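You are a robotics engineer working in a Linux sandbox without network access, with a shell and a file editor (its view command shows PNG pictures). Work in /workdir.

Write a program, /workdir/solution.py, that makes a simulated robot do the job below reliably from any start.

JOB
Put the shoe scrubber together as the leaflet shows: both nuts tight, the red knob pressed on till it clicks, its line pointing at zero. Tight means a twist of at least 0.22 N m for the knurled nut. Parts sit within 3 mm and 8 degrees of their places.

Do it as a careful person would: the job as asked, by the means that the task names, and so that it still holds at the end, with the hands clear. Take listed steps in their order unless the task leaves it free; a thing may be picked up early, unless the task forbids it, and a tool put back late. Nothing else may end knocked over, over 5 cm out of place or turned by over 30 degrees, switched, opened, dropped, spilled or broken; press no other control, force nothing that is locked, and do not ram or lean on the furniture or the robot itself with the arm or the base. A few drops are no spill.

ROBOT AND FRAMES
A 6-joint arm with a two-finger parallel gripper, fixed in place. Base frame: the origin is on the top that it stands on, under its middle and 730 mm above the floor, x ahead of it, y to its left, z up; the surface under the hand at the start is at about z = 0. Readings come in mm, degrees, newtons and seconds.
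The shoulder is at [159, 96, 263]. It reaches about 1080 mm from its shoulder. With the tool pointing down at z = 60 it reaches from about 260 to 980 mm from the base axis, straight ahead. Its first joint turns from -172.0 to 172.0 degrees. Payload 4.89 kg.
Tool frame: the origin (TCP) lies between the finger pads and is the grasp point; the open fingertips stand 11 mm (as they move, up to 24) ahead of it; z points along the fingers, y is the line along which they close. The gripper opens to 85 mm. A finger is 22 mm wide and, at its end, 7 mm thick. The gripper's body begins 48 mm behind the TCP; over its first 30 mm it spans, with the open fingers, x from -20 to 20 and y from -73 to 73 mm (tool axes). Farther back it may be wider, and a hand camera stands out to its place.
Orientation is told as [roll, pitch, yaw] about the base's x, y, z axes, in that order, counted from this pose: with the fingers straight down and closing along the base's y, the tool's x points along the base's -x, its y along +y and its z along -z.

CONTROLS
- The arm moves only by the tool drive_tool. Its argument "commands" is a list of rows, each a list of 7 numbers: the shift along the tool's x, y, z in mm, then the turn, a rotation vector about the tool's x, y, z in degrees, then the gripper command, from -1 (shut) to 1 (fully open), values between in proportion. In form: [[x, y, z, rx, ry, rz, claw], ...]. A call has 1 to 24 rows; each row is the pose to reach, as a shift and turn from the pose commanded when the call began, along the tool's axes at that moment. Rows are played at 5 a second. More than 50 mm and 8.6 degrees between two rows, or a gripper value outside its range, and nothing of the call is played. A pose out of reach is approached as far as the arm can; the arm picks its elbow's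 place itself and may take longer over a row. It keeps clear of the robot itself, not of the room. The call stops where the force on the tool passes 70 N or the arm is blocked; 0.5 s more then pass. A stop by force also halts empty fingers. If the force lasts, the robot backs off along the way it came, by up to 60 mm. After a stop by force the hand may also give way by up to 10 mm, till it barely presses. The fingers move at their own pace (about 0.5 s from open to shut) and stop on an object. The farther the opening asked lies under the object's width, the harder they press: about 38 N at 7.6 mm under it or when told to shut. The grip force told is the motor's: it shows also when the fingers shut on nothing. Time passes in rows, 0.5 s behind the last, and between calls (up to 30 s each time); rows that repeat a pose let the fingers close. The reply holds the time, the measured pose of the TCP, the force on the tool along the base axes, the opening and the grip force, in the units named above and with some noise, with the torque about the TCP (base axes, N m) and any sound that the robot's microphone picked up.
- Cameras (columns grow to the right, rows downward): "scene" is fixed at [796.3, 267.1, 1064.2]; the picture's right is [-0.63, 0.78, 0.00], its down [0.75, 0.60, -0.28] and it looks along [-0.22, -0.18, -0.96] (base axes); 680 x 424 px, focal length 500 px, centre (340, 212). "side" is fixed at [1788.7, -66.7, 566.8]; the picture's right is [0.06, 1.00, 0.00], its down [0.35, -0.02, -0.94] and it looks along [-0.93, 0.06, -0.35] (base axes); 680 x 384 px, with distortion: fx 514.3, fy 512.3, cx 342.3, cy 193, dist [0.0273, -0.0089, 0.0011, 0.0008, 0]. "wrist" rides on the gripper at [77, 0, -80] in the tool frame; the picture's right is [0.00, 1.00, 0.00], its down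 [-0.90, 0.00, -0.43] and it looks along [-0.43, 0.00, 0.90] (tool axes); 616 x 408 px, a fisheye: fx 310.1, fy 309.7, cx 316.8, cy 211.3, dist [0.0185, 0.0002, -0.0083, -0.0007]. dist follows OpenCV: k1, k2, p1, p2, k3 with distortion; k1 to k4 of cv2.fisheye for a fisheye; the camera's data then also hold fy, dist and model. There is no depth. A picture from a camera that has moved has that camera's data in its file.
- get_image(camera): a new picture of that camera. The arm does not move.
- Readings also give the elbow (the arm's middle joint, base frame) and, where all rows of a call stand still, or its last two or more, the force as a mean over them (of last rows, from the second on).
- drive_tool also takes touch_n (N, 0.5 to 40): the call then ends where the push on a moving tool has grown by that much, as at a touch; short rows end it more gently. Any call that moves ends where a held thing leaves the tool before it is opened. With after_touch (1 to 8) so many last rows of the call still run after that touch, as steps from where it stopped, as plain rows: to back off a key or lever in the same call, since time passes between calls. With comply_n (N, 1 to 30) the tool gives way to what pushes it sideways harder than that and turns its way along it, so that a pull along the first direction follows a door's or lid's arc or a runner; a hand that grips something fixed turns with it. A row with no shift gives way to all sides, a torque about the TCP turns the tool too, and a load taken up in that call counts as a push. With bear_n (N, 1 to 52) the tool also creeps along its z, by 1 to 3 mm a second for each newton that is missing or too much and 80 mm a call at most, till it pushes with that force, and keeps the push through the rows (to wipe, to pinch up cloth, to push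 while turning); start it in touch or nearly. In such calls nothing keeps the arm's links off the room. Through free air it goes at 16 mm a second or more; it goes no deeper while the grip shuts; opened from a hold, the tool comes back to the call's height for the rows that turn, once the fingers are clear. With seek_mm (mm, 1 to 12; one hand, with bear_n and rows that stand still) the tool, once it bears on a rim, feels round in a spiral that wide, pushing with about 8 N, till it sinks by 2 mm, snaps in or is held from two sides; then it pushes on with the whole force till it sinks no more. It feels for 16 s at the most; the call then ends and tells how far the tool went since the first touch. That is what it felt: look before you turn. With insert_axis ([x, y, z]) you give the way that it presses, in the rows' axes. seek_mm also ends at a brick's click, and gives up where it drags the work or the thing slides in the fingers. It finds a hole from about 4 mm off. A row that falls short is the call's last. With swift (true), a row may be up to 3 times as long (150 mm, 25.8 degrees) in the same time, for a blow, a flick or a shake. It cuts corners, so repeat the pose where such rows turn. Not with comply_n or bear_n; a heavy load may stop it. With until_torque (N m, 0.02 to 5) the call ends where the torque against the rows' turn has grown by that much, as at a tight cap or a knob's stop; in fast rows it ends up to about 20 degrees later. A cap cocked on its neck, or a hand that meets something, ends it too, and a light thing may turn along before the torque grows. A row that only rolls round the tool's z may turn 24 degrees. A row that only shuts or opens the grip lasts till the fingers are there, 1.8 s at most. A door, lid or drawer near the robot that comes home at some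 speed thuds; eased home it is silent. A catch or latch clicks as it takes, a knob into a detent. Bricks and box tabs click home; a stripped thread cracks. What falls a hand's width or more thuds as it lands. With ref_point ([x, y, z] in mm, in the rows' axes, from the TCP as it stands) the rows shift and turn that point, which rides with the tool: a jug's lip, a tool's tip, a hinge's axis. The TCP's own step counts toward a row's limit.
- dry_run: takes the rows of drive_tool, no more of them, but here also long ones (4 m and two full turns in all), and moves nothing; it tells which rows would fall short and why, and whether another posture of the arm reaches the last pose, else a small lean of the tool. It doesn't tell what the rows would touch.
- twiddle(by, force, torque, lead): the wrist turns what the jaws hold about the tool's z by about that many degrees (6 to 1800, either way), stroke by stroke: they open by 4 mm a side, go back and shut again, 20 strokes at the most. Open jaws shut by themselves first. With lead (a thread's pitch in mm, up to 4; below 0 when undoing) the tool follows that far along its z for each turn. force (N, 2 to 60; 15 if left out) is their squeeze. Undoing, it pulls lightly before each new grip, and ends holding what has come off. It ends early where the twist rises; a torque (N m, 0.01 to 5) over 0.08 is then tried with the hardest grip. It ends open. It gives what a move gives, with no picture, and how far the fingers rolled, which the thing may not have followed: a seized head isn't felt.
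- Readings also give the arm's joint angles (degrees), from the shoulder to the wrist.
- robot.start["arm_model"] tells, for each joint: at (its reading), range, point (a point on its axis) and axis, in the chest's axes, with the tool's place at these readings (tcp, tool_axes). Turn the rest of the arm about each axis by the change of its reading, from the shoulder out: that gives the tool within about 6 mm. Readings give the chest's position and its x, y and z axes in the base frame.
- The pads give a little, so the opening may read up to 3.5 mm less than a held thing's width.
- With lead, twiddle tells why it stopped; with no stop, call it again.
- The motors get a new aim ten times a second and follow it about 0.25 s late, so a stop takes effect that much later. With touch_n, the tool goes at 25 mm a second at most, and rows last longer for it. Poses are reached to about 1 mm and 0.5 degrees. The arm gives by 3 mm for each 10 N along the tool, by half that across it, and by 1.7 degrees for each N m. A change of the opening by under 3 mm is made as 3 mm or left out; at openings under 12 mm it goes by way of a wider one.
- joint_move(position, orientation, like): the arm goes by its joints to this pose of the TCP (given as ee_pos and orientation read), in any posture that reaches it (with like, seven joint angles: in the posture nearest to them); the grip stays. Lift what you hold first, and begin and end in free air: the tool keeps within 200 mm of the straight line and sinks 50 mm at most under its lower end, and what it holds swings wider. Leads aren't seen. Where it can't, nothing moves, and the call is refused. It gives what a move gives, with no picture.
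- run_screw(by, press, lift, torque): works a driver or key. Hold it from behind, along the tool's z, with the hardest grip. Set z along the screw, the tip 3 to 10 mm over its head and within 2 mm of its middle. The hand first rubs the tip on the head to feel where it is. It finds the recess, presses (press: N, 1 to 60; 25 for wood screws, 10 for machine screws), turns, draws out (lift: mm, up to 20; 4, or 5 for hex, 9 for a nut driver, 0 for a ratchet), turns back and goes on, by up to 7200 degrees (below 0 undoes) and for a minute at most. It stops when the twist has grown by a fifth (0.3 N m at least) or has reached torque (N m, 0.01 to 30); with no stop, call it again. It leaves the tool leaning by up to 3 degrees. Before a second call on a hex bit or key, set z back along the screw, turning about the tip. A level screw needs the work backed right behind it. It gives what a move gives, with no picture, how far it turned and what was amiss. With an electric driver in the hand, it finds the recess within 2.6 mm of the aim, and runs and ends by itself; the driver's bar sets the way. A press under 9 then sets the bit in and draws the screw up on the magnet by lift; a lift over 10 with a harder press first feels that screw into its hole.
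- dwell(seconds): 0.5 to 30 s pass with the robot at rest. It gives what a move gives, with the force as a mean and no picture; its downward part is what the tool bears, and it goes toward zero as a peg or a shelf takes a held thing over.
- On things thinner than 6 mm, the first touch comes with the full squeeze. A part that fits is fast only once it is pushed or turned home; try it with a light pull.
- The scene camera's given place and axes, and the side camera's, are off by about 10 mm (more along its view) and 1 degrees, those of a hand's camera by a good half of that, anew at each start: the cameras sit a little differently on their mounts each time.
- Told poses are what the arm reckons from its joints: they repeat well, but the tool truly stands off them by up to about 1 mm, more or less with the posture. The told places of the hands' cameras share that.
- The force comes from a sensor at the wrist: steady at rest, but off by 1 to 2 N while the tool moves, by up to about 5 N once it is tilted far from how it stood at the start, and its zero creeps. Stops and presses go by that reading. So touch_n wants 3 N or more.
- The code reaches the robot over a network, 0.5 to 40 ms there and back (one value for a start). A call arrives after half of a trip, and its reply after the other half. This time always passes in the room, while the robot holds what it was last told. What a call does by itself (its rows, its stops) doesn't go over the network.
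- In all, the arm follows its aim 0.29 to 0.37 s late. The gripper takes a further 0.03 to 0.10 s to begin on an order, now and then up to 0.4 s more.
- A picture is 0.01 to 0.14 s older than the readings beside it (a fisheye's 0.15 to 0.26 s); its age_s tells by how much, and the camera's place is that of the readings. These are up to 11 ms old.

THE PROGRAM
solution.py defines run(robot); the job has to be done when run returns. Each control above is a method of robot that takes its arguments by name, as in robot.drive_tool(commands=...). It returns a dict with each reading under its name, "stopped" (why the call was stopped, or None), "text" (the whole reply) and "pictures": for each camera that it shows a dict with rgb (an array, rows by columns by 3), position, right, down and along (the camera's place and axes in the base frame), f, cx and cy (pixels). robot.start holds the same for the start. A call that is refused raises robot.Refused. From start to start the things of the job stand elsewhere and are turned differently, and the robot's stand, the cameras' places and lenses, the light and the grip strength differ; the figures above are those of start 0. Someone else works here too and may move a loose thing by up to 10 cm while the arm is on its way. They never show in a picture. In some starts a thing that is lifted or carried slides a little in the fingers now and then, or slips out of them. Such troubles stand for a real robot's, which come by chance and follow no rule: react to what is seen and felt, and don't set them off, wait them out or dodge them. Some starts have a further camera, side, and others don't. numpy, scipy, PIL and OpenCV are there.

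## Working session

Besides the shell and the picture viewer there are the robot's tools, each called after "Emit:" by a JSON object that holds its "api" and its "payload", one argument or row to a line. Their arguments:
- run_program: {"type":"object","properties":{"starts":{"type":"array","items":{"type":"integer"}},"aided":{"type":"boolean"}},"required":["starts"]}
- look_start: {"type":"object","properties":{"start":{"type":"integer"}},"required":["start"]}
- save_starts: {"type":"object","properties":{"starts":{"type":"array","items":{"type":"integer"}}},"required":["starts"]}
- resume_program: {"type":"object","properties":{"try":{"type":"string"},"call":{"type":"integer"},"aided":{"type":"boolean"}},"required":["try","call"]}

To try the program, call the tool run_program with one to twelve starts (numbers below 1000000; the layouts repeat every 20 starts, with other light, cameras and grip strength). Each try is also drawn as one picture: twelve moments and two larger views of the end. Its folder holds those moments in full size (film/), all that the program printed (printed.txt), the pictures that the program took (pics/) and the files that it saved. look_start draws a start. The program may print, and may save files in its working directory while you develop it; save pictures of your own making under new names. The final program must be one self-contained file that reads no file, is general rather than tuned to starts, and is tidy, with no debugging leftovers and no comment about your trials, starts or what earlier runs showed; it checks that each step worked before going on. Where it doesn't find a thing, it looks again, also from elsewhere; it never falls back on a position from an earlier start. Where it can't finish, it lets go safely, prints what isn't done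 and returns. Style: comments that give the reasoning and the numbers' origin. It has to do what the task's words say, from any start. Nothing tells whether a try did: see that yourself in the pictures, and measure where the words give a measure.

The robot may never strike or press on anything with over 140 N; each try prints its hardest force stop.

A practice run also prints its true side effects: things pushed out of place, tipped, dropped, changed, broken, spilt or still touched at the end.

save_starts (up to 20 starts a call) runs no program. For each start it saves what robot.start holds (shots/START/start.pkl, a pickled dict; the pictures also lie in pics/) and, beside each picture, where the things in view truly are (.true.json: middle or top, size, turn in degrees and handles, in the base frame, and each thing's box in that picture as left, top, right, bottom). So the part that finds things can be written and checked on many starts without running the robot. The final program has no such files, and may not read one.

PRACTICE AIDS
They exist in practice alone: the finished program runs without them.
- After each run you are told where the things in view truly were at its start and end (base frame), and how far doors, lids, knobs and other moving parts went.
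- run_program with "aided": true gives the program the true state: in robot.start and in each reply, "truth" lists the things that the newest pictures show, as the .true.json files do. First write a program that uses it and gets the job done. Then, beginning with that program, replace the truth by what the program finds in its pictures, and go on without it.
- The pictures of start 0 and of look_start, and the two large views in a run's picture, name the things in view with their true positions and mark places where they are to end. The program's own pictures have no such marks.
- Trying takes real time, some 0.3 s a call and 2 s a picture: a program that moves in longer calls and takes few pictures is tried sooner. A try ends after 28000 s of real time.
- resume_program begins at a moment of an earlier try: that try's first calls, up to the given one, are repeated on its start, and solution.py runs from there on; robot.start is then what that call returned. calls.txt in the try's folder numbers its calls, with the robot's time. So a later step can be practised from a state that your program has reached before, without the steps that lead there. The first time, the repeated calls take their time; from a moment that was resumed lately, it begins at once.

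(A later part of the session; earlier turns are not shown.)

```bash
cd /workdir && cat src/d_models.py src/e_find.py src/f_arm.py
```

```text
# ------------------------------------------------------------------ the scrubber's shapes
# Measured on the parts. The base's frame lies on the table under its middle, x toward
# the teal panel, y toward the guard's channel. A part's frame lies in the middle of its top.

BASE_HALF, PANEL_Z, DECK_Z = (160.0, 85.0), 57.5, 58.0
SPINDLES = ((-100.0, -14.0), (30.0, -14.0))
SPINDLE_HALF, SHOULDER_Z, SPINDLE_TOP = 6.0, 146.0, 164.0
RING, RING_TOP = (124.0, 42.0), 70.0
CHANNEL, CHANNEL_TOP = (-35.0, 62.0), 74.0
KNOB_PIN, KNOB_PIN_TOP = (124.0, -40.0), 70.0
NUT_TOP, THREAD_PITCH = 172.0, 1.25
GUARD_HALF, GUARD_HEIGHT = 99.5, 110.0
HUB = 15.0  # radius of a collar's or disc's hub


def base_edges(eye, stacks=(DECK_Z, DECK_Z), guard=False):
    """Edges of the base that stay in sight when its spindles are stacked to these heights."""
    pin = np.array([*KNOB_PIN, PANEL_Z])
    drain = [[-35.2 + 6 * i, -58 + 6 * j, DECK_Z] for i in (-1, 0, 1) for j in (-1, 0, 1)]
    parts = [outline(circle(25.5, RING_TOP, DARK, 40, RING), PANEL_Z, eye),
             outline(circle(21.3, RING_TOP - 1.5, DARK, 40, RING, hole=True), PANEL_Z, eye),
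             outline(rectangle(-140.3, 70.3, 54.5, 69.4, CHANNEL_TOP, DARK, (30, 4), 2), DECK_Z, eye),
             outline(circle(7.8, 59.0, ANY, 16, KNOB_PIN), PANEL_Z, eye),
             edge_rows(drain, [1, 0, 0], [0, 1, 0], DOT), edge_rows(drain, [0, 1, 0], [1, 0, 0], DOT),
             line(pin + [0, 18.5, 0], pin + [0, 21.5, 0], [1, 0, 0], LINE, 3)]
    for (x, y), top in zip(SPINDLES, stacks):
        for i, j in ((1, 1), (1, -1), (-1, 1), (-1, -1)):
            corner = np.array([x + i * SPINDLE_HALF, y + j * SPINDLE_HALF])
            if top < 130 and ((eye[:2] - corner) * [i, j] > 0).any():
                parts.append(line([*corner, top + 4], [*corner, SHOULDER_Z - 5], [i, -j, 0], ANY, int(140 - top) // 6 + 2))
    edges = np.vstack(parts)
    hidden = np.zeros(len(edges), bool)
    for at, top in zip(SPINDLES, stacks):
        off_spindle = np.linalg.norm(edges[:, :2] - at, axis=1) > 12
        hidden |= off_spindle & hidden_by_drum(edges[:, :3], eye, at, 10, DECK_Z, SPINDLE_TOP + 8)
        if top > DECK_Z:
            hidden |= hidden_by_drum(edges[:, :3], eye, at, 44 if top > 80 else 27, DECK_Z, top - 2)
    if guard:
        hidden |= crosses_box(eye, edges[:, :3], [-137, 58, CHANNEL_TOP], [67, 66, 172])
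    return edges[~hidden]


def square_hole(half, kind):
    return rectangle(-half, half, -half, half, 0, kind, (8, 8), 1.0, hole=True)


def collar_edges(eye):
    flange = outline(circle(24.8, -13.2, DARK, 36), -14.3, eye)
    return np.vstack([square_hole(6.9, ANY), circle(14.4, 0, ANY, 24),
                      flange[~hidden_by_drum(flange[:, :3], eye, (0, 0), HUB + 1, -13, 0)]])


def disc_edges(eye):
    core = circle(22, -13, BRIGHT, 20)
    return np.vstack([square_hole(6.5, BRIGHT), circle(HUB, 0, ANY, 28),
                      core[~hidden_by_drum(core[:, :3], eye, (0, 0), HUB + 1, -13, 0)]])


def nut_edges(eye):
    return np.vstack([circle(8, 0, REDDER, 32), circle(15, -0.5, ANY, 20)])


def knob_edges(eye):
    """The knob's white line runs from its middle toward its y."""
    rim, face = circle(15.4, -1.5, REDDER, 40), circle(14.1, 0, ANY, 32)
    round_edges = np.vstack([rim[~facing(rim, eye)], face[facing(face, eye)]])
    return np.vstack([round_edges[(round_edges[:, 1] < 0) | (np.abs(round_edges[:, 0]) > 3)],
                      line([-1.3, 3.5, 0], [-1.3, 14, 0], [-1, 0, 0], BRIGHT, 10),
                      line([1.3, 3.5, 0], [1.3, 14, 0], [1, 0, 0], BRIGHT, 10),
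                      line([-0.6, 2.2, 0], [0.6, 2.2, 0], [0, -1, 0], BRIGHT, 2)])


def cup_edges(eye):
    return np.vstack([circle(20.8, -0.7, ANY, 40), circle(18.4, -0.7, BRIGHT, 40, hole=True)])



def guard_edges(eye):
    """The guard's top runs along its x. A side that is turned to the eye shows the face below instead."""
    top = rectangle(-GUARD_HALF, GUARD_HALF, -1.9, 1.9, 0, BLUER, (30, 4), 0.8)
    ends = [line([x, 0, -8], [x, 0, -85], [np.sign(x), 0, 0], BLUER, 8) for x in (-GUARD_HALF, GUARD_HALF)]
    steep = abs(eye[1]) < 0.25 * eye[2]
    return top[steep | ~facing(top, eye)] if abs(eye[1]) < 20 else np.vstack([top[steep | ~facing(top, eye)], *ends])


# ------------------------------------------------------------------ finding things by their colours

def ramp(value, low, high):
    return np.clip((value - low) / (high - low), 0, 1)


def tints(rgb):
    """How much each pixel is of each colour. Ratios of the channels do not change with the light.

    As (log red/green, log green/blue): blue is (-0.45, -0.6), teal (-0.45, -0.07), yellow (0.2, 1.2),
    orange (0.6, 0.85), red (0.9, 0), the wood (0.2, 0.3). Colour casts shift these by about 0.05.
    """
    level = np.log(np.maximum(rgb, 0) + 8)
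    u, v = level[..., 0] - level[..., 1], level[..., 1] - level[..., 2]
    return {'blue': ramp(-v, 0.2, 0.38) * ramp(-u, 0.05, 0.2),
            'teal': ramp(-u, 0.13, 0.27) * ramp(v - 0.4 * u, -0.04, 0.03),
            'yellow': ramp(v, 0.5, 0.8) * ramp(u, 0.46, 0.36),
            'orange': ramp(u, 0.35, 0.48) * ramp(v, 0.25, 0.45),
            'red': ramp(u, 0.33, 0.55) * ramp(v, 0.36, 0.24),
            'grey': ramp(np.hypot(u, v), 0.26, 0.14),
            'wood': ramp(u, 0.06, 0.14) * ramp(v, 0.12, 0.2),
            'cool': np.clip(-u - v, 0, 0.3),
            'light': level.mean(-1)}


class Chart:
    """A view's colours, laid out on level planes around a point."""

    def __init__(self, view, centre, reach, cell=2.5):
        self.view, self.centre, self.reach, self.cell = view, centre, reach, cell
        self.planes = {}

    def plane(self, z):
        if z not in self.planes:
            rgb, seen, points = self.view.flatten(upright(*self.centre[:2], z), self.reach, self.reach, self.cell)
            self.planes[z] = tints(rgb), seen.astype(np.float32), points
        return self.planes[z]

    def mean(self, tint, z, kernel, power=1, needed=0.8):
        """Mean of a tint under a kernel, for each place of it; NaN where too little is seen."""
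        colours, seen, _ = self.plane(z)
        kernel = kernel.astype(np.float32) / kernel.sum()
        total, share = (cv2.filter2D(layer, -1, kernel, borderType=cv2.BORDER_CONSTANT)
                        for layer in (colours[tint] ** power * seen, seen))
        return total / np.where(share > needed, share, np.nan)

    def offsets(self, reach):
        steps = np.arange(-int(reach / self.cell), int(reach / self.cell) + 1) * self.cell
        return np.meshgrid(steps, steps)

    def ring(self, tint, z, inner, outer, power=1):
        radius = np.hypot(*self.offsets(outer))
        return self.mean(tint, z, (radius >= inner) & (radius <= outer), power, 0.5 if inner > 15 else 0.8)

    def unevenness(self, z, inner, outer):
        return np.sqrt(np.maximum(self.ring('light', z, inner, outer, 2) - self.ring('light', z, inner, outer) ** 2, 0))

    def peaks(self, score, z, least):
        """(score, point) of the local bests, best first."""
        score = np.nan_to_num(score).astype(np.float32)
        best = (score >= cv2.dilate(score, np.ones((int(50 / self.cell) | 1,) * 2))) & (score > least)
        return sorted(zip(score[best].tolist(), self.plane(z)[2][best]), key=lambda peak: -peak[0])


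# Each score is a product of conditions, and near 1 where the part stands.

def coloured_disc_score(tint):
    def score(chart):
        return (chart.ring(tint, 26, 9, 19) * ramp(chart.ring(tint, 14, 25, 38), 0.1, 1)
                * (1 - chart.ring(tint, 8, 47, 56)))
    return score


def white_disc_score(chart):
    """A bright core with a dark hole, among grey bristles."""
    core = chart.ring('light', 24, 10, 18)
    return (np.tanh((core - chart.ring('light', 14, 27, 38) - chart.unevenness(14, 27, 38) / 2).clip(0) / 0.2)
            * np.tanh((core - chart.ring('light', 30, 0, 5)).clip(0) / 0.25)
            * chart.ring('grey', 24, 0, 20) * ramp(chart.ring('grey', 14, 25, 36), 0.2, 0.7)
            * ramp(chart.unevenness(24, 10, 18), 0.45, 0.15))


def collar_score(chart):
    """A dark patch, as dark toward its rim as within, on an even ground."""
    ground = chart.ring('light', 2, 30, 37) - chart.unevenness(2, 30, 37) / 2
    patch = np.maximum(chart.ring('light', 6, 17, 23), chart.ring('light', 14, 0, 14))
    return (np.tanh((ground - patch).clip(0) / 0.25) * chart.ring('grey', 10, 0, 21)
            * ramp(chart.ring('red', 24, 0, 14), 0.08, 0.01) * ramp(chart.unevenness(10, 8, 21), 0.45, 0.2))


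def nut_score(chart):
    """A red cap on a dark body."""
    body = chart.ring('light', 22, 11, 15.5)
    return (ramp(chart.ring('red', 24, 0, 6), 0.05, 1) * ramp(chart.ring('red', 24, 11.5, 16), 0.5, 0)
            * np.tanh((chart.ring('light', 2, 27, 34) - body).clip(0) / 0.3))


def knob_score(chart):
    return ramp(chart.ring('red', 22, 0, 14), 0.4, 0.95) * ramp(chart.ring('red', 12, 24, 32), 0.5, 0)


def cup_score(chart):
    return ramp(chart.ring('orange', 48, 0, 20), 0.3, 1) * (1 - chart.ring('orange', 48, 26, 34))


def search_base(view, centre, reach):
    """(score, frame) of the base: a teal panel and a teal rim around a deck that is not teal."""
    chart = Chart(view, centre, reach, 5.0)
    colours, seen, points = chart.plane(PANEL_Z)
    east, north = chart.offsets(230)
    best = (0.0, upright(*centre[:2], 0))
    for yaw in range(0, 360, 4):
        cos, sin, _ = heading(yaw)
        x, y = east * cos + north * sin, north * cos - east * sin
        beyond = np.maximum(np.abs(x) - BASE_HALF[0], np.abs(y) - BASE_HALF[1])
        zones = ((0.6, (beyond < -3) & (x > 84)), (0.4, (beyond < 0) & (beyond > -9) & (x < 84)),
                 (-0.8, (beyond < -16) & (x < 68)), (-0.4, (beyond > 15) & (beyond < 40)))
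        kernel = sum(weight * zone / zone.sum() for weight, zone in zones).astype(np.float32)
        score = cv2.filter2D(colours['teal'] * seen, -1, kernel, borderType=cv2.BORDER_CONSTANT)
        cell = np.unravel_index(score.argmax(), score.shape)
        if score[cell] > best[0]:
            best = (float(score[cell]), upright(*points[cell][:2], 0, yaw))
    return best


def search_guard(charts, z):
    """(score, frame) of the guard's top: a line as long as it, bluer in each chart than what lies just beyond."""
    first = charts[0]
    east, north = first.offsets(first.reach)
    layers = []
    for chart in charts:
        colours, seen, _ = chart.plane(z)
        foreign = cv2.dilate(cv2.blur(np.maximum(colours['teal'], colours['blue']), (3, 3)), np.ones((7, 7)))
        layers.append(np.dstack([colours['cool'], seen, foreign]))
    along = np.arange(-50, 51) * first.cell
    kernel = (np.abs(along) < GUARD_HALF) * first.cell / (2 * GUARD_HALF)
    kernel -= (np.abs(along) > GUARD_HALF + 3) * kernel.max()
    best = (0.0, upright(*first.centre[:2], z))
    for yaw in np.arange(0, 180, 1.0):
        frame = upright(*first.centre[:2], z, yaw)
        cos, sin, _ = heading(yaw)
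        where = [((offset + first.reach) / first.cell).astype(np.float32)
                 for offset in (east * cos - north * sin, east * sin + north * cos)]
        contrasts = []
        for chart, layer in zip(charts, layers):
            cool, seen, foreign = cv2.split(cv2.remap(layer, *where, cv2.INTER_LINEAR))
            far_side = north > apply(inverse(frame), chart.view.eye)[1]
            beyond = np.where(far_side, np.roll(cool, -3, 0), np.roll(cool, 3, 0))
            contrasts.append(np.where(seen > 0.99, np.tanh((cool - beyond).clip(0) / 0.08) * ramp(foreign, 0.9, 0.6), 0.3))
        score = cv2.filter2D(np.min(contrasts, 0), -1, kernel[None], borderType=cv2.BORDER_CONSTANT)
        cell = np.unravel_index(score.argmax(), score.shape)
        if score[cell] > best[0]:
            best = (float(score[cell]), frame @ upright(east[cell], north[cell], 0))
    return best

# ------------------------------------------------------------------ the arm

FINGERS_DOWN = np.diag([-1.0, 1.0, -1.0])
# From the robot's arm_model: first axis, shoulder height, the two links, the wrist's
# offsets across and along the arm's plane, and the length from the wrist to the TCP.
AXIS = np.array([60.0, 0.0, 0.0])
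SHOULDER_HEIGHT, UPPER_ARM, FOREARM = 263.0, 425.0, 392.0
WRIST_ACROSS, WRIST_ALONG, HAND = 133.8, 100.0, 242.0
# The elbow's range of 2 to 164 degrees as a distance from the shoulder, the nearest that the
# wrist may come to the arm's column, and the last joint's range, each with a little to spare.
SPAN, NEAREST_WRIST, LAST_JOINT = (155.0, 808.0), 195.0, 172.0
# Nothing tells what stands behind the robot, so the elbow swings back no farther than the
# shoulder sticks out, unless the work itself lies too near for that.
ELBOW_ROOM = 130.0
# Close to the column, the hand camera's housing can meet the shoulder's.
SHOULDER_RADIUS, CAMERA_CORNERS = 68.0, [[100, y, z] for y in (-40, 40) for z in (-62, -110)]


def hand_pose(position, yaw, lean=0.0):
    """Fingers down; the camera sits opposite to heading(yaw). A positive lean lowers the camera's side."""
    return pose(position, rot('z', yaw) @ FINGERS_DOWN @ rot('y', -lean))


class Posture:
    """How the arm stands for a tool pose: its first and last joint, and where wrist and elbow are."""

    def __init__(self, tool):
        wrist = tool[:3, 3] - HAND * tool[:3, 2]
        self.radius = max(apart(wrist, AXIS), WRIST_ACROSS + 1)
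        self.first = bearing_of(wrist) - np.degrees(np.arcsin(WRIST_ACROSS / self.radius))
        across = heading(self.first + 90)
        outward = np.cross(tool[:3, 2], across)
        outward /= np.linalg.norm(outward)
        self.last = np.degrees(np.arctan2(outward @ tool[:3, 1], -outward @ tool[:3, 0]))
        forearm_end = wrist - WRIST_ALONG * outward - WRIST_ACROSS * across - AXIS - SHOULDER_HEIGHT * UP
        self.span = np.linalg.norm(forearm_end)
        bend = np.arccos(np.clip((UPPER_ARM ** 2 + self.span ** 2 - FOREARM ** 2) / (2 * UPPER_ARM * self.span), -1, 1))
        corners = apply(tool, CAMERA_CORNERS) - AXIS - SHOULDER_HEIGHT * UP
        self.camera_gap = np.hypot(corners @ heading(self.first), corners[:, 2]).min() - SHOULDER_RADIUS
        self.elbow_back = -UPPER_ARM * np.cos(np.arctan2(forearm_end[2], forearm_end @ heading(self.first)) + bend)


def bearing_of(point):
    return np.degrees(np.arctan2(point[1], point[0] - AXIS[0]))


def reachable(tool, margin=0.0):
    """Whether the arm gets there with some room to spare, in mm and degrees."""
    arm = Posture(tool)
    return (SPAN[0] + margin <= arm.span <= SPAN[1] - margin and arm.radius >= NEAREST_WRIST + margin
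            and abs(arm.last) <= LAST_JOINT - margin and arm.camera_gap >= margin)


def within_reach(tool, elbow_room=np.inf):
    """The pose, drawn toward or away from the arm's column as far as the elbow needs."""
    tool = tool.copy()
    for _ in range(150):
        arm = Posture(tool)
        if arm.span > SPAN[1] - 5:
            tool[:3, 3] -= heading(arm.first) * min(arm.span - SPAN[1] + 6, 20)
        elif min(arm.span - SPAN[0], arm.radius - NEAREST_WRIST, arm.camera_gap) < 3 or arm.elbow_back > elbow_room:
            tool[:3, 3] += 2 * heading(bearing_of(tool[:3, 3] - HAND * tool[:3, 2]))
        else:
            break
    return tool


def raised(frame, height):
    return pose(frame[:3, 3] + height * UP, frame[:3, :3])


def at_height(frame, z):
    return raised(frame, z - frame[2, 3])


def backed(tool, distance):
    return nudged(tool, [0, 0, -distance, 0, 0, 0])


def between(start, end, share):
    """A pose part of the way. A long way is an arc about the column, which keeps the arm from folding up."""
    def angles(tool):
        # The yaw is counted so that it never winds past the last joint's ends.
        result, arm = Rotation.from_matrix(tool[:3, :3] @ FINGERS_DOWN).as_euler('ZYX', degrees=True), Posture(tool)
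        result[0] = arm.first - arm.last + wrap(result[0] - arm.first + arm.last)
        return result

    def mix(measure):
        return measure(start) + (measure(end) - measure(start)) * share

    at, matrix = mix(lambda tool: tool[:3, 3]), rot('ZYX', mix(angles)) @ FINGERS_DOWN
    if apart(start[:3, 3], end[:3, 3]) < 80:
        return pose(at, matrix)
    bearing, radius = mix(lambda tool: np.array([bearing_of(tool[:3, 3]), apart(tool[:3, 3], AXIS)]))
    return within_reach(pose(AXIS + radius * heading(bearing) + at[2] * UP, matrix))


def route(waypoints, step):
    """Poses along the legs, about a step apart and within a row's limits of 50 mm and 8.6 degrees."""
    poses = []
    for start, end in zip(waypoints, waypoints[1:]):
        whole = difference(start, end)
        count = int(max(np.linalg.norm(whole[:3]) / step, np.linalg.norm(whole[3:]) / 7.5)) + 1
        while True:
            leg = [start, *[between(start, end, share) for share in np.arange(1, count) / count], end]
            sizes = np.linalg.norm(np.reshape([difference(p, q) for p, q in zip(leg, leg[1:])], (-1, 2, 3)), axis=2)
            if count > 90 or (sizes < [48, 8.4]).all():
                break
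            count += count // 6 + 1
        poses += leg[1:]
    return poses


def hand_points(opening):
    """Points all over the pads, knuckles, body and camera, in the tool's axes."""
    tip, inner = tip_reach(opening), opening / 2
    boxes = [([-11, inner, tip - 37], [11, inner + 9, tip]), ([-11, -inner - 9, tip - 37], [11, -inner, tip]),
             ([-20, inner - 5, -78], [20, inner + 31, tip - 37]), ([-20, -inner - 31, -78], [20, 5 - inner, tip - 37]),
             ([-20, -45, -78], [20, 45, -48]), ([-42, -45, -140], [42, 45, -78]), ([30, -40, -110], [100, 40, -62])]
    grids = [np.meshgrid(*[np.linspace(a, b, int((b - a) / 14) + 2) for a, b in zip(low, high)]) for low, high in boxes]
    return np.vstack([np.stack(grid, -1).reshape(-1, 3) for grid in grids])


class Block:
    """Room taken from the table up to a height: a rectangle about a frame, widened by a radius."""

    def __init__(self, frame, top, radius=0.0, half=(0.0, 0.0)):
        self.to_own, self.top = inverse(upright(*frame[:2, 3], 0, yaw_of(frame))), top
        self.radius, self.half = radius, np.array(half)

    def distance(self, points):
        beside = np.maximum(np.abs(apply(self.to_own, points)[..., :2]) - self.half, 0)
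        level, above = np.linalg.norm(beside, axis=-1) - self.radius, points[..., 2] - self.top
        return np.where((level > 0) & (above > 0), np.hypot(level, above), np.maximum(level, above))


def clearance(tool, points, blocks):
    points = apply(tool, points)
    return min(block.distance(points).min() for block in blocks)


class Arm:
    """The robot's controls, with rows worked out from the measured pose."""

    def __init__(self, robot):
        self.robot = robot
        self.claw = 1.0
        self.mount = np.zeros(6)
        self.elbow_room = ELBOW_ROOM
        self.gripped = None  # the opening on the part that is held
        self.heard = ''
        self.read(robot.start)

    def read(self, reply):
        self.reply = reply  # DEV
        self.tool = pose(reply['ee_pos'], rot('xyz', reply['orientation']) @ FINGERS_DOWN)
        self.at = self.tool[:3, 3]
        self.opening = reply['width']
        self.force = np.array(reply.get('mean force', reply['force']), float)
        self.twist = reply['wrist_torque'][2]
        self.stopped = reply['stopped']
        self.heard += str(reply.get('heard', ''))
        if self.gripped is not None and self.opening < max(self.gripped - 8, 1.5):
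            self.gripped = None
            raise Trouble('the part slipped out of the fingers')

    def rows(self, poses):
        return [[*map(float, difference(self.tool, p)), self.claw] for p in poses]

    def play(self, poses, **options):
        self.read(self.robot.drive_tool(commands=self.rows(poses), **options))

    def move(self, *waypoints, step=40.0, hold=0, **options):
        """Go through the poses and rest for some rows; false if something stopped the hand."""
        poses = route([self.tool, *waypoints], step)
        while poses:
            # 20 rows turn less than a half circle, and leave room for the resting rows.
            batch, poses = poses[:20], poses[20:]
            self.play(batch + batch[-1:] * (0 if poses else hold), **options)
            if self.stopped:
                return False
        return True

    def way_to(self, target, height):
        """Waypoints up to a height, across and down."""
        ends = [within_reach(at_height(tool, max(height, tool[2, 3])), self.elbow_room) for tool in (self.tool, target)]
        return [*ends, target]

    def travel(self, target, height, step=40.0, hold=3):
        """Go to a pose through free air, by way of a height."""
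        if not self.move(*(self.way_to(target, height) if height else [target]), step=step, hold=hold):
            raise Trouble('the hand was stopped on its way')
        # Having borne a load, the arm may stand some millimetres beside its aim.
        if hold and 3 < np.linalg.norm(self.at - target[:3, 3]) < 15:
            self.move(target, hold=hold)
        if np.linalg.norm(self.at - target[:3, 3]) > 8:
            raise Trouble('the hand fell short of its aim')

    def can_follow(self, waypoints):
        """Asks the robot, which also knows its own stand."""
        poses = [self.tool]
        for start, end in zip([self.tool, *waypoints], waypoints):
            leg = route([start, end], 40)
            poses += leg[::-max(len(leg) // 4, 1)][::-1]
        return 'fall short' not in self.robot.dry_run(commands=self.rows(poses[1:][-24:]))['text']

    def settle(self, target):
        """Close the gap left by a long move. The motors aim in steps of about 1.1 mm and 0.5 degrees."""
        for _ in range(3):
            gap = difference(self.tool, target)
            if apart(self.at, target[:3, 3]) < 0.7 and abs(gap[2]) < 1 and np.abs(gap[3:]).max() < 0.45:
                break
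            self.move(target, hold=2)

    def aim_opening(self, width):
        self.claw = float(np.clip(width / 42.5 - 1, -1, 1))

    def set_opening(self, width):
        self.aim_opening(width)
        self.play([self.tool] * 4)

    def grip(self, width):
        """Shut the fingers on a thing of this width. The pads give, so the opening may read 3.5 mm less."""
        self.set_opening(0)
        if not max(width - 4, 1.5) < self.opening < width + 2.5:
            raise Trouble(f'the fingers shut to {self.opening} mm instead of {width}')
        self.gripped = self.opening

    def release(self, width):
        self.gripped = None
        self.set_opening(width)

    def twiddle(self, angle, torque, lead):
        """Spin a nut with a light squeeze; true if its twist rose."""
        self.read(self.robot.twiddle(by=angle, force=15, torque=torque, lead=lead))
        self.aim_opening(self.opening)
        return bool(self.stopped)

    def look_at_scene(self):
        return View(self.robot.get_image(camera='scene')['pictures']['scene'])

    def look(self):
        picture = self.robot.get_image(camera='wrist')['pictures']['wrist']
        return View(picture, self.tool, self.opening, self.mount)
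```

```bash
cd /workdir && cat src/g_bench.py
```

```text
# ------------------------------------------------------------------ what stands where

TRAVEL_Z = 235.0  # TCP height at which a hanging disc passes 20 mm over the nuts
SURVEY_Z = 330.0  # the fingertips pass 40 mm over the leaflet, the tallest thing on the table
TRAY_RIM = 12.0


class Trouble(Exception):
    """A step went wrong in a way that another attempt may mend."""


class Unfinished(Exception):
    """The job cannot go on."""


class Kind:
    """A sort of part. It is gripped at a width, to a depth under its top, and fits again after each period."""

    def __init__(self, name, edges, score, radius, height, width, depth, period=None):
        self.name, self.edges, self.score = name, edges, score
        self.radius, self.height, self.width, self.depth, self.period = radius, height, width, depth, period


COLLAR = Kind('seal collar', collar_edges, collar_score, 25, 14, 30, 8, 90)
BLUE = Kind('blue brush disc', disc_edges, coloured_disc_score('blue'), 41, 26, 30, 10, 90)
YELLOW = Kind('yellow brush disc', disc_edges, coloured_disc_score('yellow'), 41, 26, 30, 10, 90)
WHITE = Kind('white brush disc', disc_edges, white_disc_score, 41, 26, 30, 10, 90)
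NUT = Kind('knurled nut', nut_edges, nut_score, 17, 22, 34, 11)
KNOB = Kind('speed knob', knob_edges, knob_score, 16, 20, 32, 11, 360)
CUP = Kind('soap cup', cup_edges, cup_score, 21, 46, 42, 18)
GUARD = Kind('splash guard', guard_edges, None, 2, GUARD_HEIGHT, 4, 25, 180)
# Where two kinds seem to stand in one place, the one with the more telling colours is right.
ROUND_KINDS = (BLUE, YELLOW, CUP, KNOB, NUT, WHITE, COLLAR)


class Part:
    def __init__(self, kind, frame, score=1.0, views=()):
        self.kind, self.frame, self.score, self.views = kind, frame, score, list(views)
        self.at = frame[:3, 3]

    def block(self):
        return Block(self.frame, self.at[2], self.kind.radius, (GUARD_HALF if self.kind is GUARD else 0, 0))


def fit_part(kind, views, frame, leeway, reaches=(5, 4, 3, 2)):
    """The best fit of a part whose turn is not yet known. leeway is that of its shifts and tilts."""
    if kind.period == 90:
        for _ in range(2):
            fit = fit_edges(views, kind.edges, frame @ upright(0, 0, 0, square_turn(views, frame)), [*leeway, 0.1], reaches)
            frame = fit.frame
        return fit
    turns, play = range(0, 360, 15) if kind is KNOB else [0], 6 if kind.period else 0.01
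    return max((fit_edges(views, kind.edges, frame @ upright(0, 0, 0, turn), [*leeway, play], reaches) for turn in turns),
               key=lambda fit: fit.share)


def facing_yaw(point):
    """The hand's yaw with the last joint in the middle of its range."""
    return Posture(hand_pose(point, 0)).first


def at_radius(point, low, high):
    """The point on the table, moved toward or away from the arm's column till it lies between two radii."""
    radius = apart(point, AXIS)
    return AXIS + (np.array([*point[:2], 0]) - AXIS) * np.clip(radius, low, high) / radius


class Bench:
    """What is known of the table, and the looking that keeps it up to date."""

    def __init__(self, arm):
        self.arm = arm
        self.base = None
        self.stacks = [DECK_Z, DECK_Z]
        self.guard_in = False
        self.loose = []
        self.table = np.zeros((0, 2), np.float32)

    def blocks(self, without=None, spindle=None):
        """All that the hand has to keep clear of, but for the part or the spindle that it works on."""
        blocks = [part.block() for part in self.loose if part is not without]
        blocks.append(Block(self.base, CHANNEL_TOP, 0, BASE_HALF) if spindle is None else Block(self.base, 0))
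        for index, (at, top) in enumerate(zip(SPINDLES, self.stacks)):
            if index != spindle:
                frame = self.base @ upright(*at, 0)
                blocks += [Block(frame, top, WHITE.radius), Block(frame, NUT_TOP, NUT.radius if top > 140 else 9)]
        if self.guard_in:
            blocks.append(Block(self.base @ upright(*CHANNEL, 0), DECK_Z + GUARD_HEIGHT, 3, (GUARD_HALF, 0)))
        return blocks

    def look_from(self, tool, height=SURVEY_Z):
        self.arm.travel(tool, height)
        return self.arm.look()

    def look_down_on(self, spot, aside=0.0):
        """A picture from above a spot. Over a near one the hand leans inward, which keeps the elbow forward."""
        # At 290 mm the camera, which sits behind the fingers, is still clear of the arm's column.
        spot = at_radius(spot, 290, 1000)
        # Farther round than this, the arm nears the mast on its stand.
        first = facing_yaw(spot)
        spot = AXIS + apart(spot, AXIS) * heading(bearing_of(spot) + np.clip(first, -92, 92) - first)
        at = spot + aside * heading(facing_yaw(spot) + 90) + SURVEY_Z * UP
        for lean in (0, -8, -16, -24):
            tool = hand_pose(at, facing_yaw(spot), lean)
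            if Posture(tool).elbow_back < self.arm.elbow_room:
                break
        return self.look_from(within_reach(tool, self.arm.elbow_room))

    def base_model(self, carried=None):
        """The base's edges, less those behind a part in the fingers."""
        def edges(eye):
            found = base_edges(eye, self.stacks, self.guard_in)
            if carried is None:
                return found
            kind, own = carried.kind, inverse(self.base) @ carried.frame
            if kind is GUARD:
                to_guard = inverse(own)
                hidden = crosses_box(apply(to_guard, eye), apply(to_guard, found[:, :3]),
                                     [-GUARD_HALF - 1, -3, -GUARD_HEIGHT], [GUARD_HALF + 1, 3, 0])
            else:
                shoulder = own[2, 3] - (kind.height / 2 if kind.period == 90 else 0)
                hidden = hidden_by_drum(found[:, :3], eye, own[:2, 3], kind.radius + 3, own[2, 3] - kind.height, shoulder)
            return found[~hidden]
        return edges

    def fit_base(self, views, guess, play=0.01):
        """The best fit near a guess from the colour search, which is good to about 6 mm and 3 degrees."""
        starts = [nudged(guess, [x, y, 0, 0, 0, turn]) for x, y, turn in
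                  ((0, 0, 0), (5, 0, 0), (-5, 0, 0), (0, 5, 0), (0, -5, 0), (0, 0, 3), (0, 0, -3))]
        leeway = [8, 8, 1 + 8 * play, play, play, 4]
        return max((fit_edges(views, self.base_model(), start, leeway, (7, 5, 4, 3, 2)) for start in starts),
                   key=lambda fit: fit.share)

    def find_base(self):
        """Find the base roughly, in the scene camera's pictures or by sweeping the hand camera over the table."""
        sweep = [AXIS + 520 * heading(bearing) for bearing in (0, 50, -50, 100, -100)]
        for spot in [None, None, *sweep]:
            views = [self.arm.look_at_scene(), self.arm.look() if spot is None else self.look_down_on(spot)]
            _, guess = max((search_base(view, view.at_height(view.eye + view.frame[:3, 2], 0), reach)
                            for view, reach in zip(views, (700, 450))), key=lambda found: found[0])
            view = self.look_down_on(guess[:3, 3])
            score, guess = search_base(view, guess[:3, 3], 350)
            # The camera's seat is not known yet, so the base may seem raised and tilted.
            fit = self.fit_base([view], guess, play=1.0)
            log('find_base', score, fit.at, fit.yaw, fit.share, fit.count)  # DEV
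            if score > 0.4 and fit.share > 0.45:
                self.base = upright(*fit.at[:2], 0, fit.yaw)
                return
        raise Unfinished('the scrubber base was not found')

    def calibrate_camera(self):
        """Picture the base from all round, with turns, shifts and leans, and work out the camera's seat."""
        middle = at_radius(self.base[:3, 3], 380, 720)
        yaw = facing_yaw(middle)
        stations = ((0, 0, 0, 0, 300), (-75, 0, 0, -50, 260), (-145, 15, 0, 0, 245), (-20, -18, 0, 0, 245),
                    (70, 18, 0, 50, 245), (145, 0, 0, 0, 260), (60, -10, 40, 0, 230))
        views = []
        for twist in (0, 12):
            for turn, lean, ahead, aside, z in stations:
                at = middle + ahead * heading(yaw) + aside * heading(yaw + 90) + z * UP
                tool = within_reach(hand_pose(at, yaw + turn + twist, lean), self.arm.elbow_room)
                views.append(self.look_from(tool, 0))
            self.arm.mount, agreeing = calibrate(views)
            for view in views:
                view.remount(self.arm.mount)
            fit = self.fit_base(views, search_base(views[0], self.base[:3, 3], 350)[1])
            log('mount', self.arm.mount, agreeing, 'base', fit.at, fit.yaw, fit.share)  # DEV
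            if agreeing > 200 and fit.share > 0.6:
                self.base = fit.frame
                return
        raise Unfinished('the hand camera could not be calibrated')

    def follow_base(self, view, carried=None):
        """Bring the base's place up to date from a close picture; it stands loose and may have shifted."""
        fit = fit_edges([view], self.base_model(carried), self.base, [1.5, 1.5, 0.3, 0.03, 0.03, 0.4])
        log('follow_base', difference(self.base, fit.frame)[[0, 1, 2, 5]], round(fit.share, 2), fit.count)  # DEV
        if fit.count < 25:
            return
        if fit.share < 0.5:
            raise Trouble('the base is not where it was')
        self.base = upright(*fit.at, fit.yaw)

    def refind_base(self):
        for _ in range(2):
            views = [self.look_down_on(self.base[:3, 3], aside) for aside in (-45, 45)]
            guesses = [self.base] + [search_base(view, self.base[:3, 3], 350)[1] for view in views]
            fit = max((self.fit_base(views, guess) for guess in guesses), key=lambda fit: fit.share)
            log('refind_base', fit.at, fit.yaw, fit.share, fit.count)  # DEV
            if fit.share > 0.5:
                self.base = upright(*fit.at, fit.yaw)
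                return
            self.find_base()
        raise Unfinished('the scrubber base was lost from sight')

    def may_lie_at(self, point):
        return 150 < apart(point, AXIS) < 1060 and Block(self.base, 999, 0, BASE_HALF).distance(point) > 8

    def survey(self, spot):
        """The parts around a spot. Two pictures must agree, which rules out the leaflet's and the floor's shapes."""
        views = [self.look_down_on(spot, aside) for aside in (-45, 45)]
        charts = [Chart(view, spot, 260) for view in views]
        self.note_table(charts[0])
        seen = []
        for kind in ROUND_KINDS:
            # Parts stand on the table or, 4 mm higher, on a tray.
            for score, point in charts[0].peaks(np.minimum(*map(kind.score, charts)), kind.height + 2, 0.3):
                free = all(apart(point, part.at) > kind.radius + part.kind.radius - 10 for part in seen)
                if free and self.may_lie_at(point):
                    fit = fit_part(kind, views, upright(*point), [3, 3, 3, 0.01, 0.01], (3, 2, 2))
                    log('  seen', kind.name, round(score, 2), point[:2], 'fit', fit.at, round(fit.share, 2), TRUTH(kind, fit))  # DEV
                    if fit.share > 0.4 and -4 < fit.at[2] - kind.height < 10:
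                        seen.append(Part(kind, fit.frame, score * fit.share, views))
        score, frame = search_guard(charts, GUARD_HEIGHT + 4)
        if score > 0.45 and self.may_lie_at(frame[:3, 3]):
            fit = fit_edges(views, guard_edges, frame, [5, 5, 3, 0.01, 0.01, 3], (5, 4, 3, 2))
            log('  seen guard', round(score, 2), 'fit', fit.at, round(fit.share, 2), TRUTH(GUARD, fit))  # DEV
            if fit.share > 0.5:
                seen.append(Part(GUARD, fit.frame, score, views))
        self.loose = seen + [part for part in self.loose if apart(part.at, spot) > 140
                             and all(apart(part.at, other.at) > 30 for other in seen)]
        return seen

    def note_table(self, chart):
        """Add the wood in a chart to the table's outline. Specks and streaks on the floor do not count."""
        colours, seen, points = chart.plane(0)
        wood = (cv2.blur(colours['wood'] * seen, (7, 7)) > 0.4).astype(np.uint8)
        wood = cv2.morphologyEx(wood, cv2.MORPH_OPEN, np.ones((int(70 / chart.cell),) * 2))
        corners = apply(self.base, [[x * BASE_HALF[0], y * BASE_HALF[1], 0] for x in (-1, 1) for y in (-1, 1)])
        self.table = cv2.convexHull(np.vstack([self.table, points[wood > 0, :2], corners[:, :2]]).astype(np.float32))[:, 0]

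    def inside_table(self, point):
        return cv2.pointPolygonTest(self.table, (float(point[0]), float(point[1])), True)

    def over_table(self, spot):
        """The spot, drawn toward the base till the hand over it stays within the table, clear of any wall."""
        for share in np.linspace(0, 1, 40):
            nearer = spot + (self.base[:3, 3] - spot) * share
            if self.inside_table(nearer) > 120:
                break
        return nearer

    def spots_for(self, kind):
        """Places to look for a part: where it was seen, where the scene camera suggests, then all round the base."""
        middle = self.base[:3, 3]
        yield from [part.at for part in sorted(self.loose, key=lambda part: -part.score) if part.kind is kind]
        chart = Chart(self.arm.look_at_scene(), middle, 750)
        self.note_table(chart)

        def hints(sort):
            return [(score, point) for score, point in chart.peaks(sort.score(chart), 0, 0.4)
                    if self.inside_table(point) > -100 and self.may_lie_at(point)]

        # Parts lie together, so a hint beside a brightly coloured part is the likelier one.
        coloured = [point for sort in (YELLOW, CUP, KNOB, NUT, BLUE) for _, point in hints(sort)]
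        if kind is not GUARD:
            ranked = sorted(hints(kind), key=lambda hint: -hint[0] - 0.15 * sum(apart(hint[1], p) < 170 for p in coloured))
            yield from [self.over_table(point) for _, point in ranked[:3]]
        rings = [middle + radius * heading(bearing) for radius, step in ((260, 45), (500, 30)) for bearing in range(0, 360, step)]
        yield from map(self.over_table, coloured + rings)

    def find(self, kind):
        visited = []
        for spot in self.spots_for(kind):
            if all(apart(spot, other) > 90 for other in visited):
                visited.append(spot)
                found = [part for part in self.survey(spot) if part.kind is kind]
                if found:
                    return max(found, key=lambda part: part.score - apart(part.at, spot) / 1000)
        raise Trouble(f'no {kind.name} was found')
```

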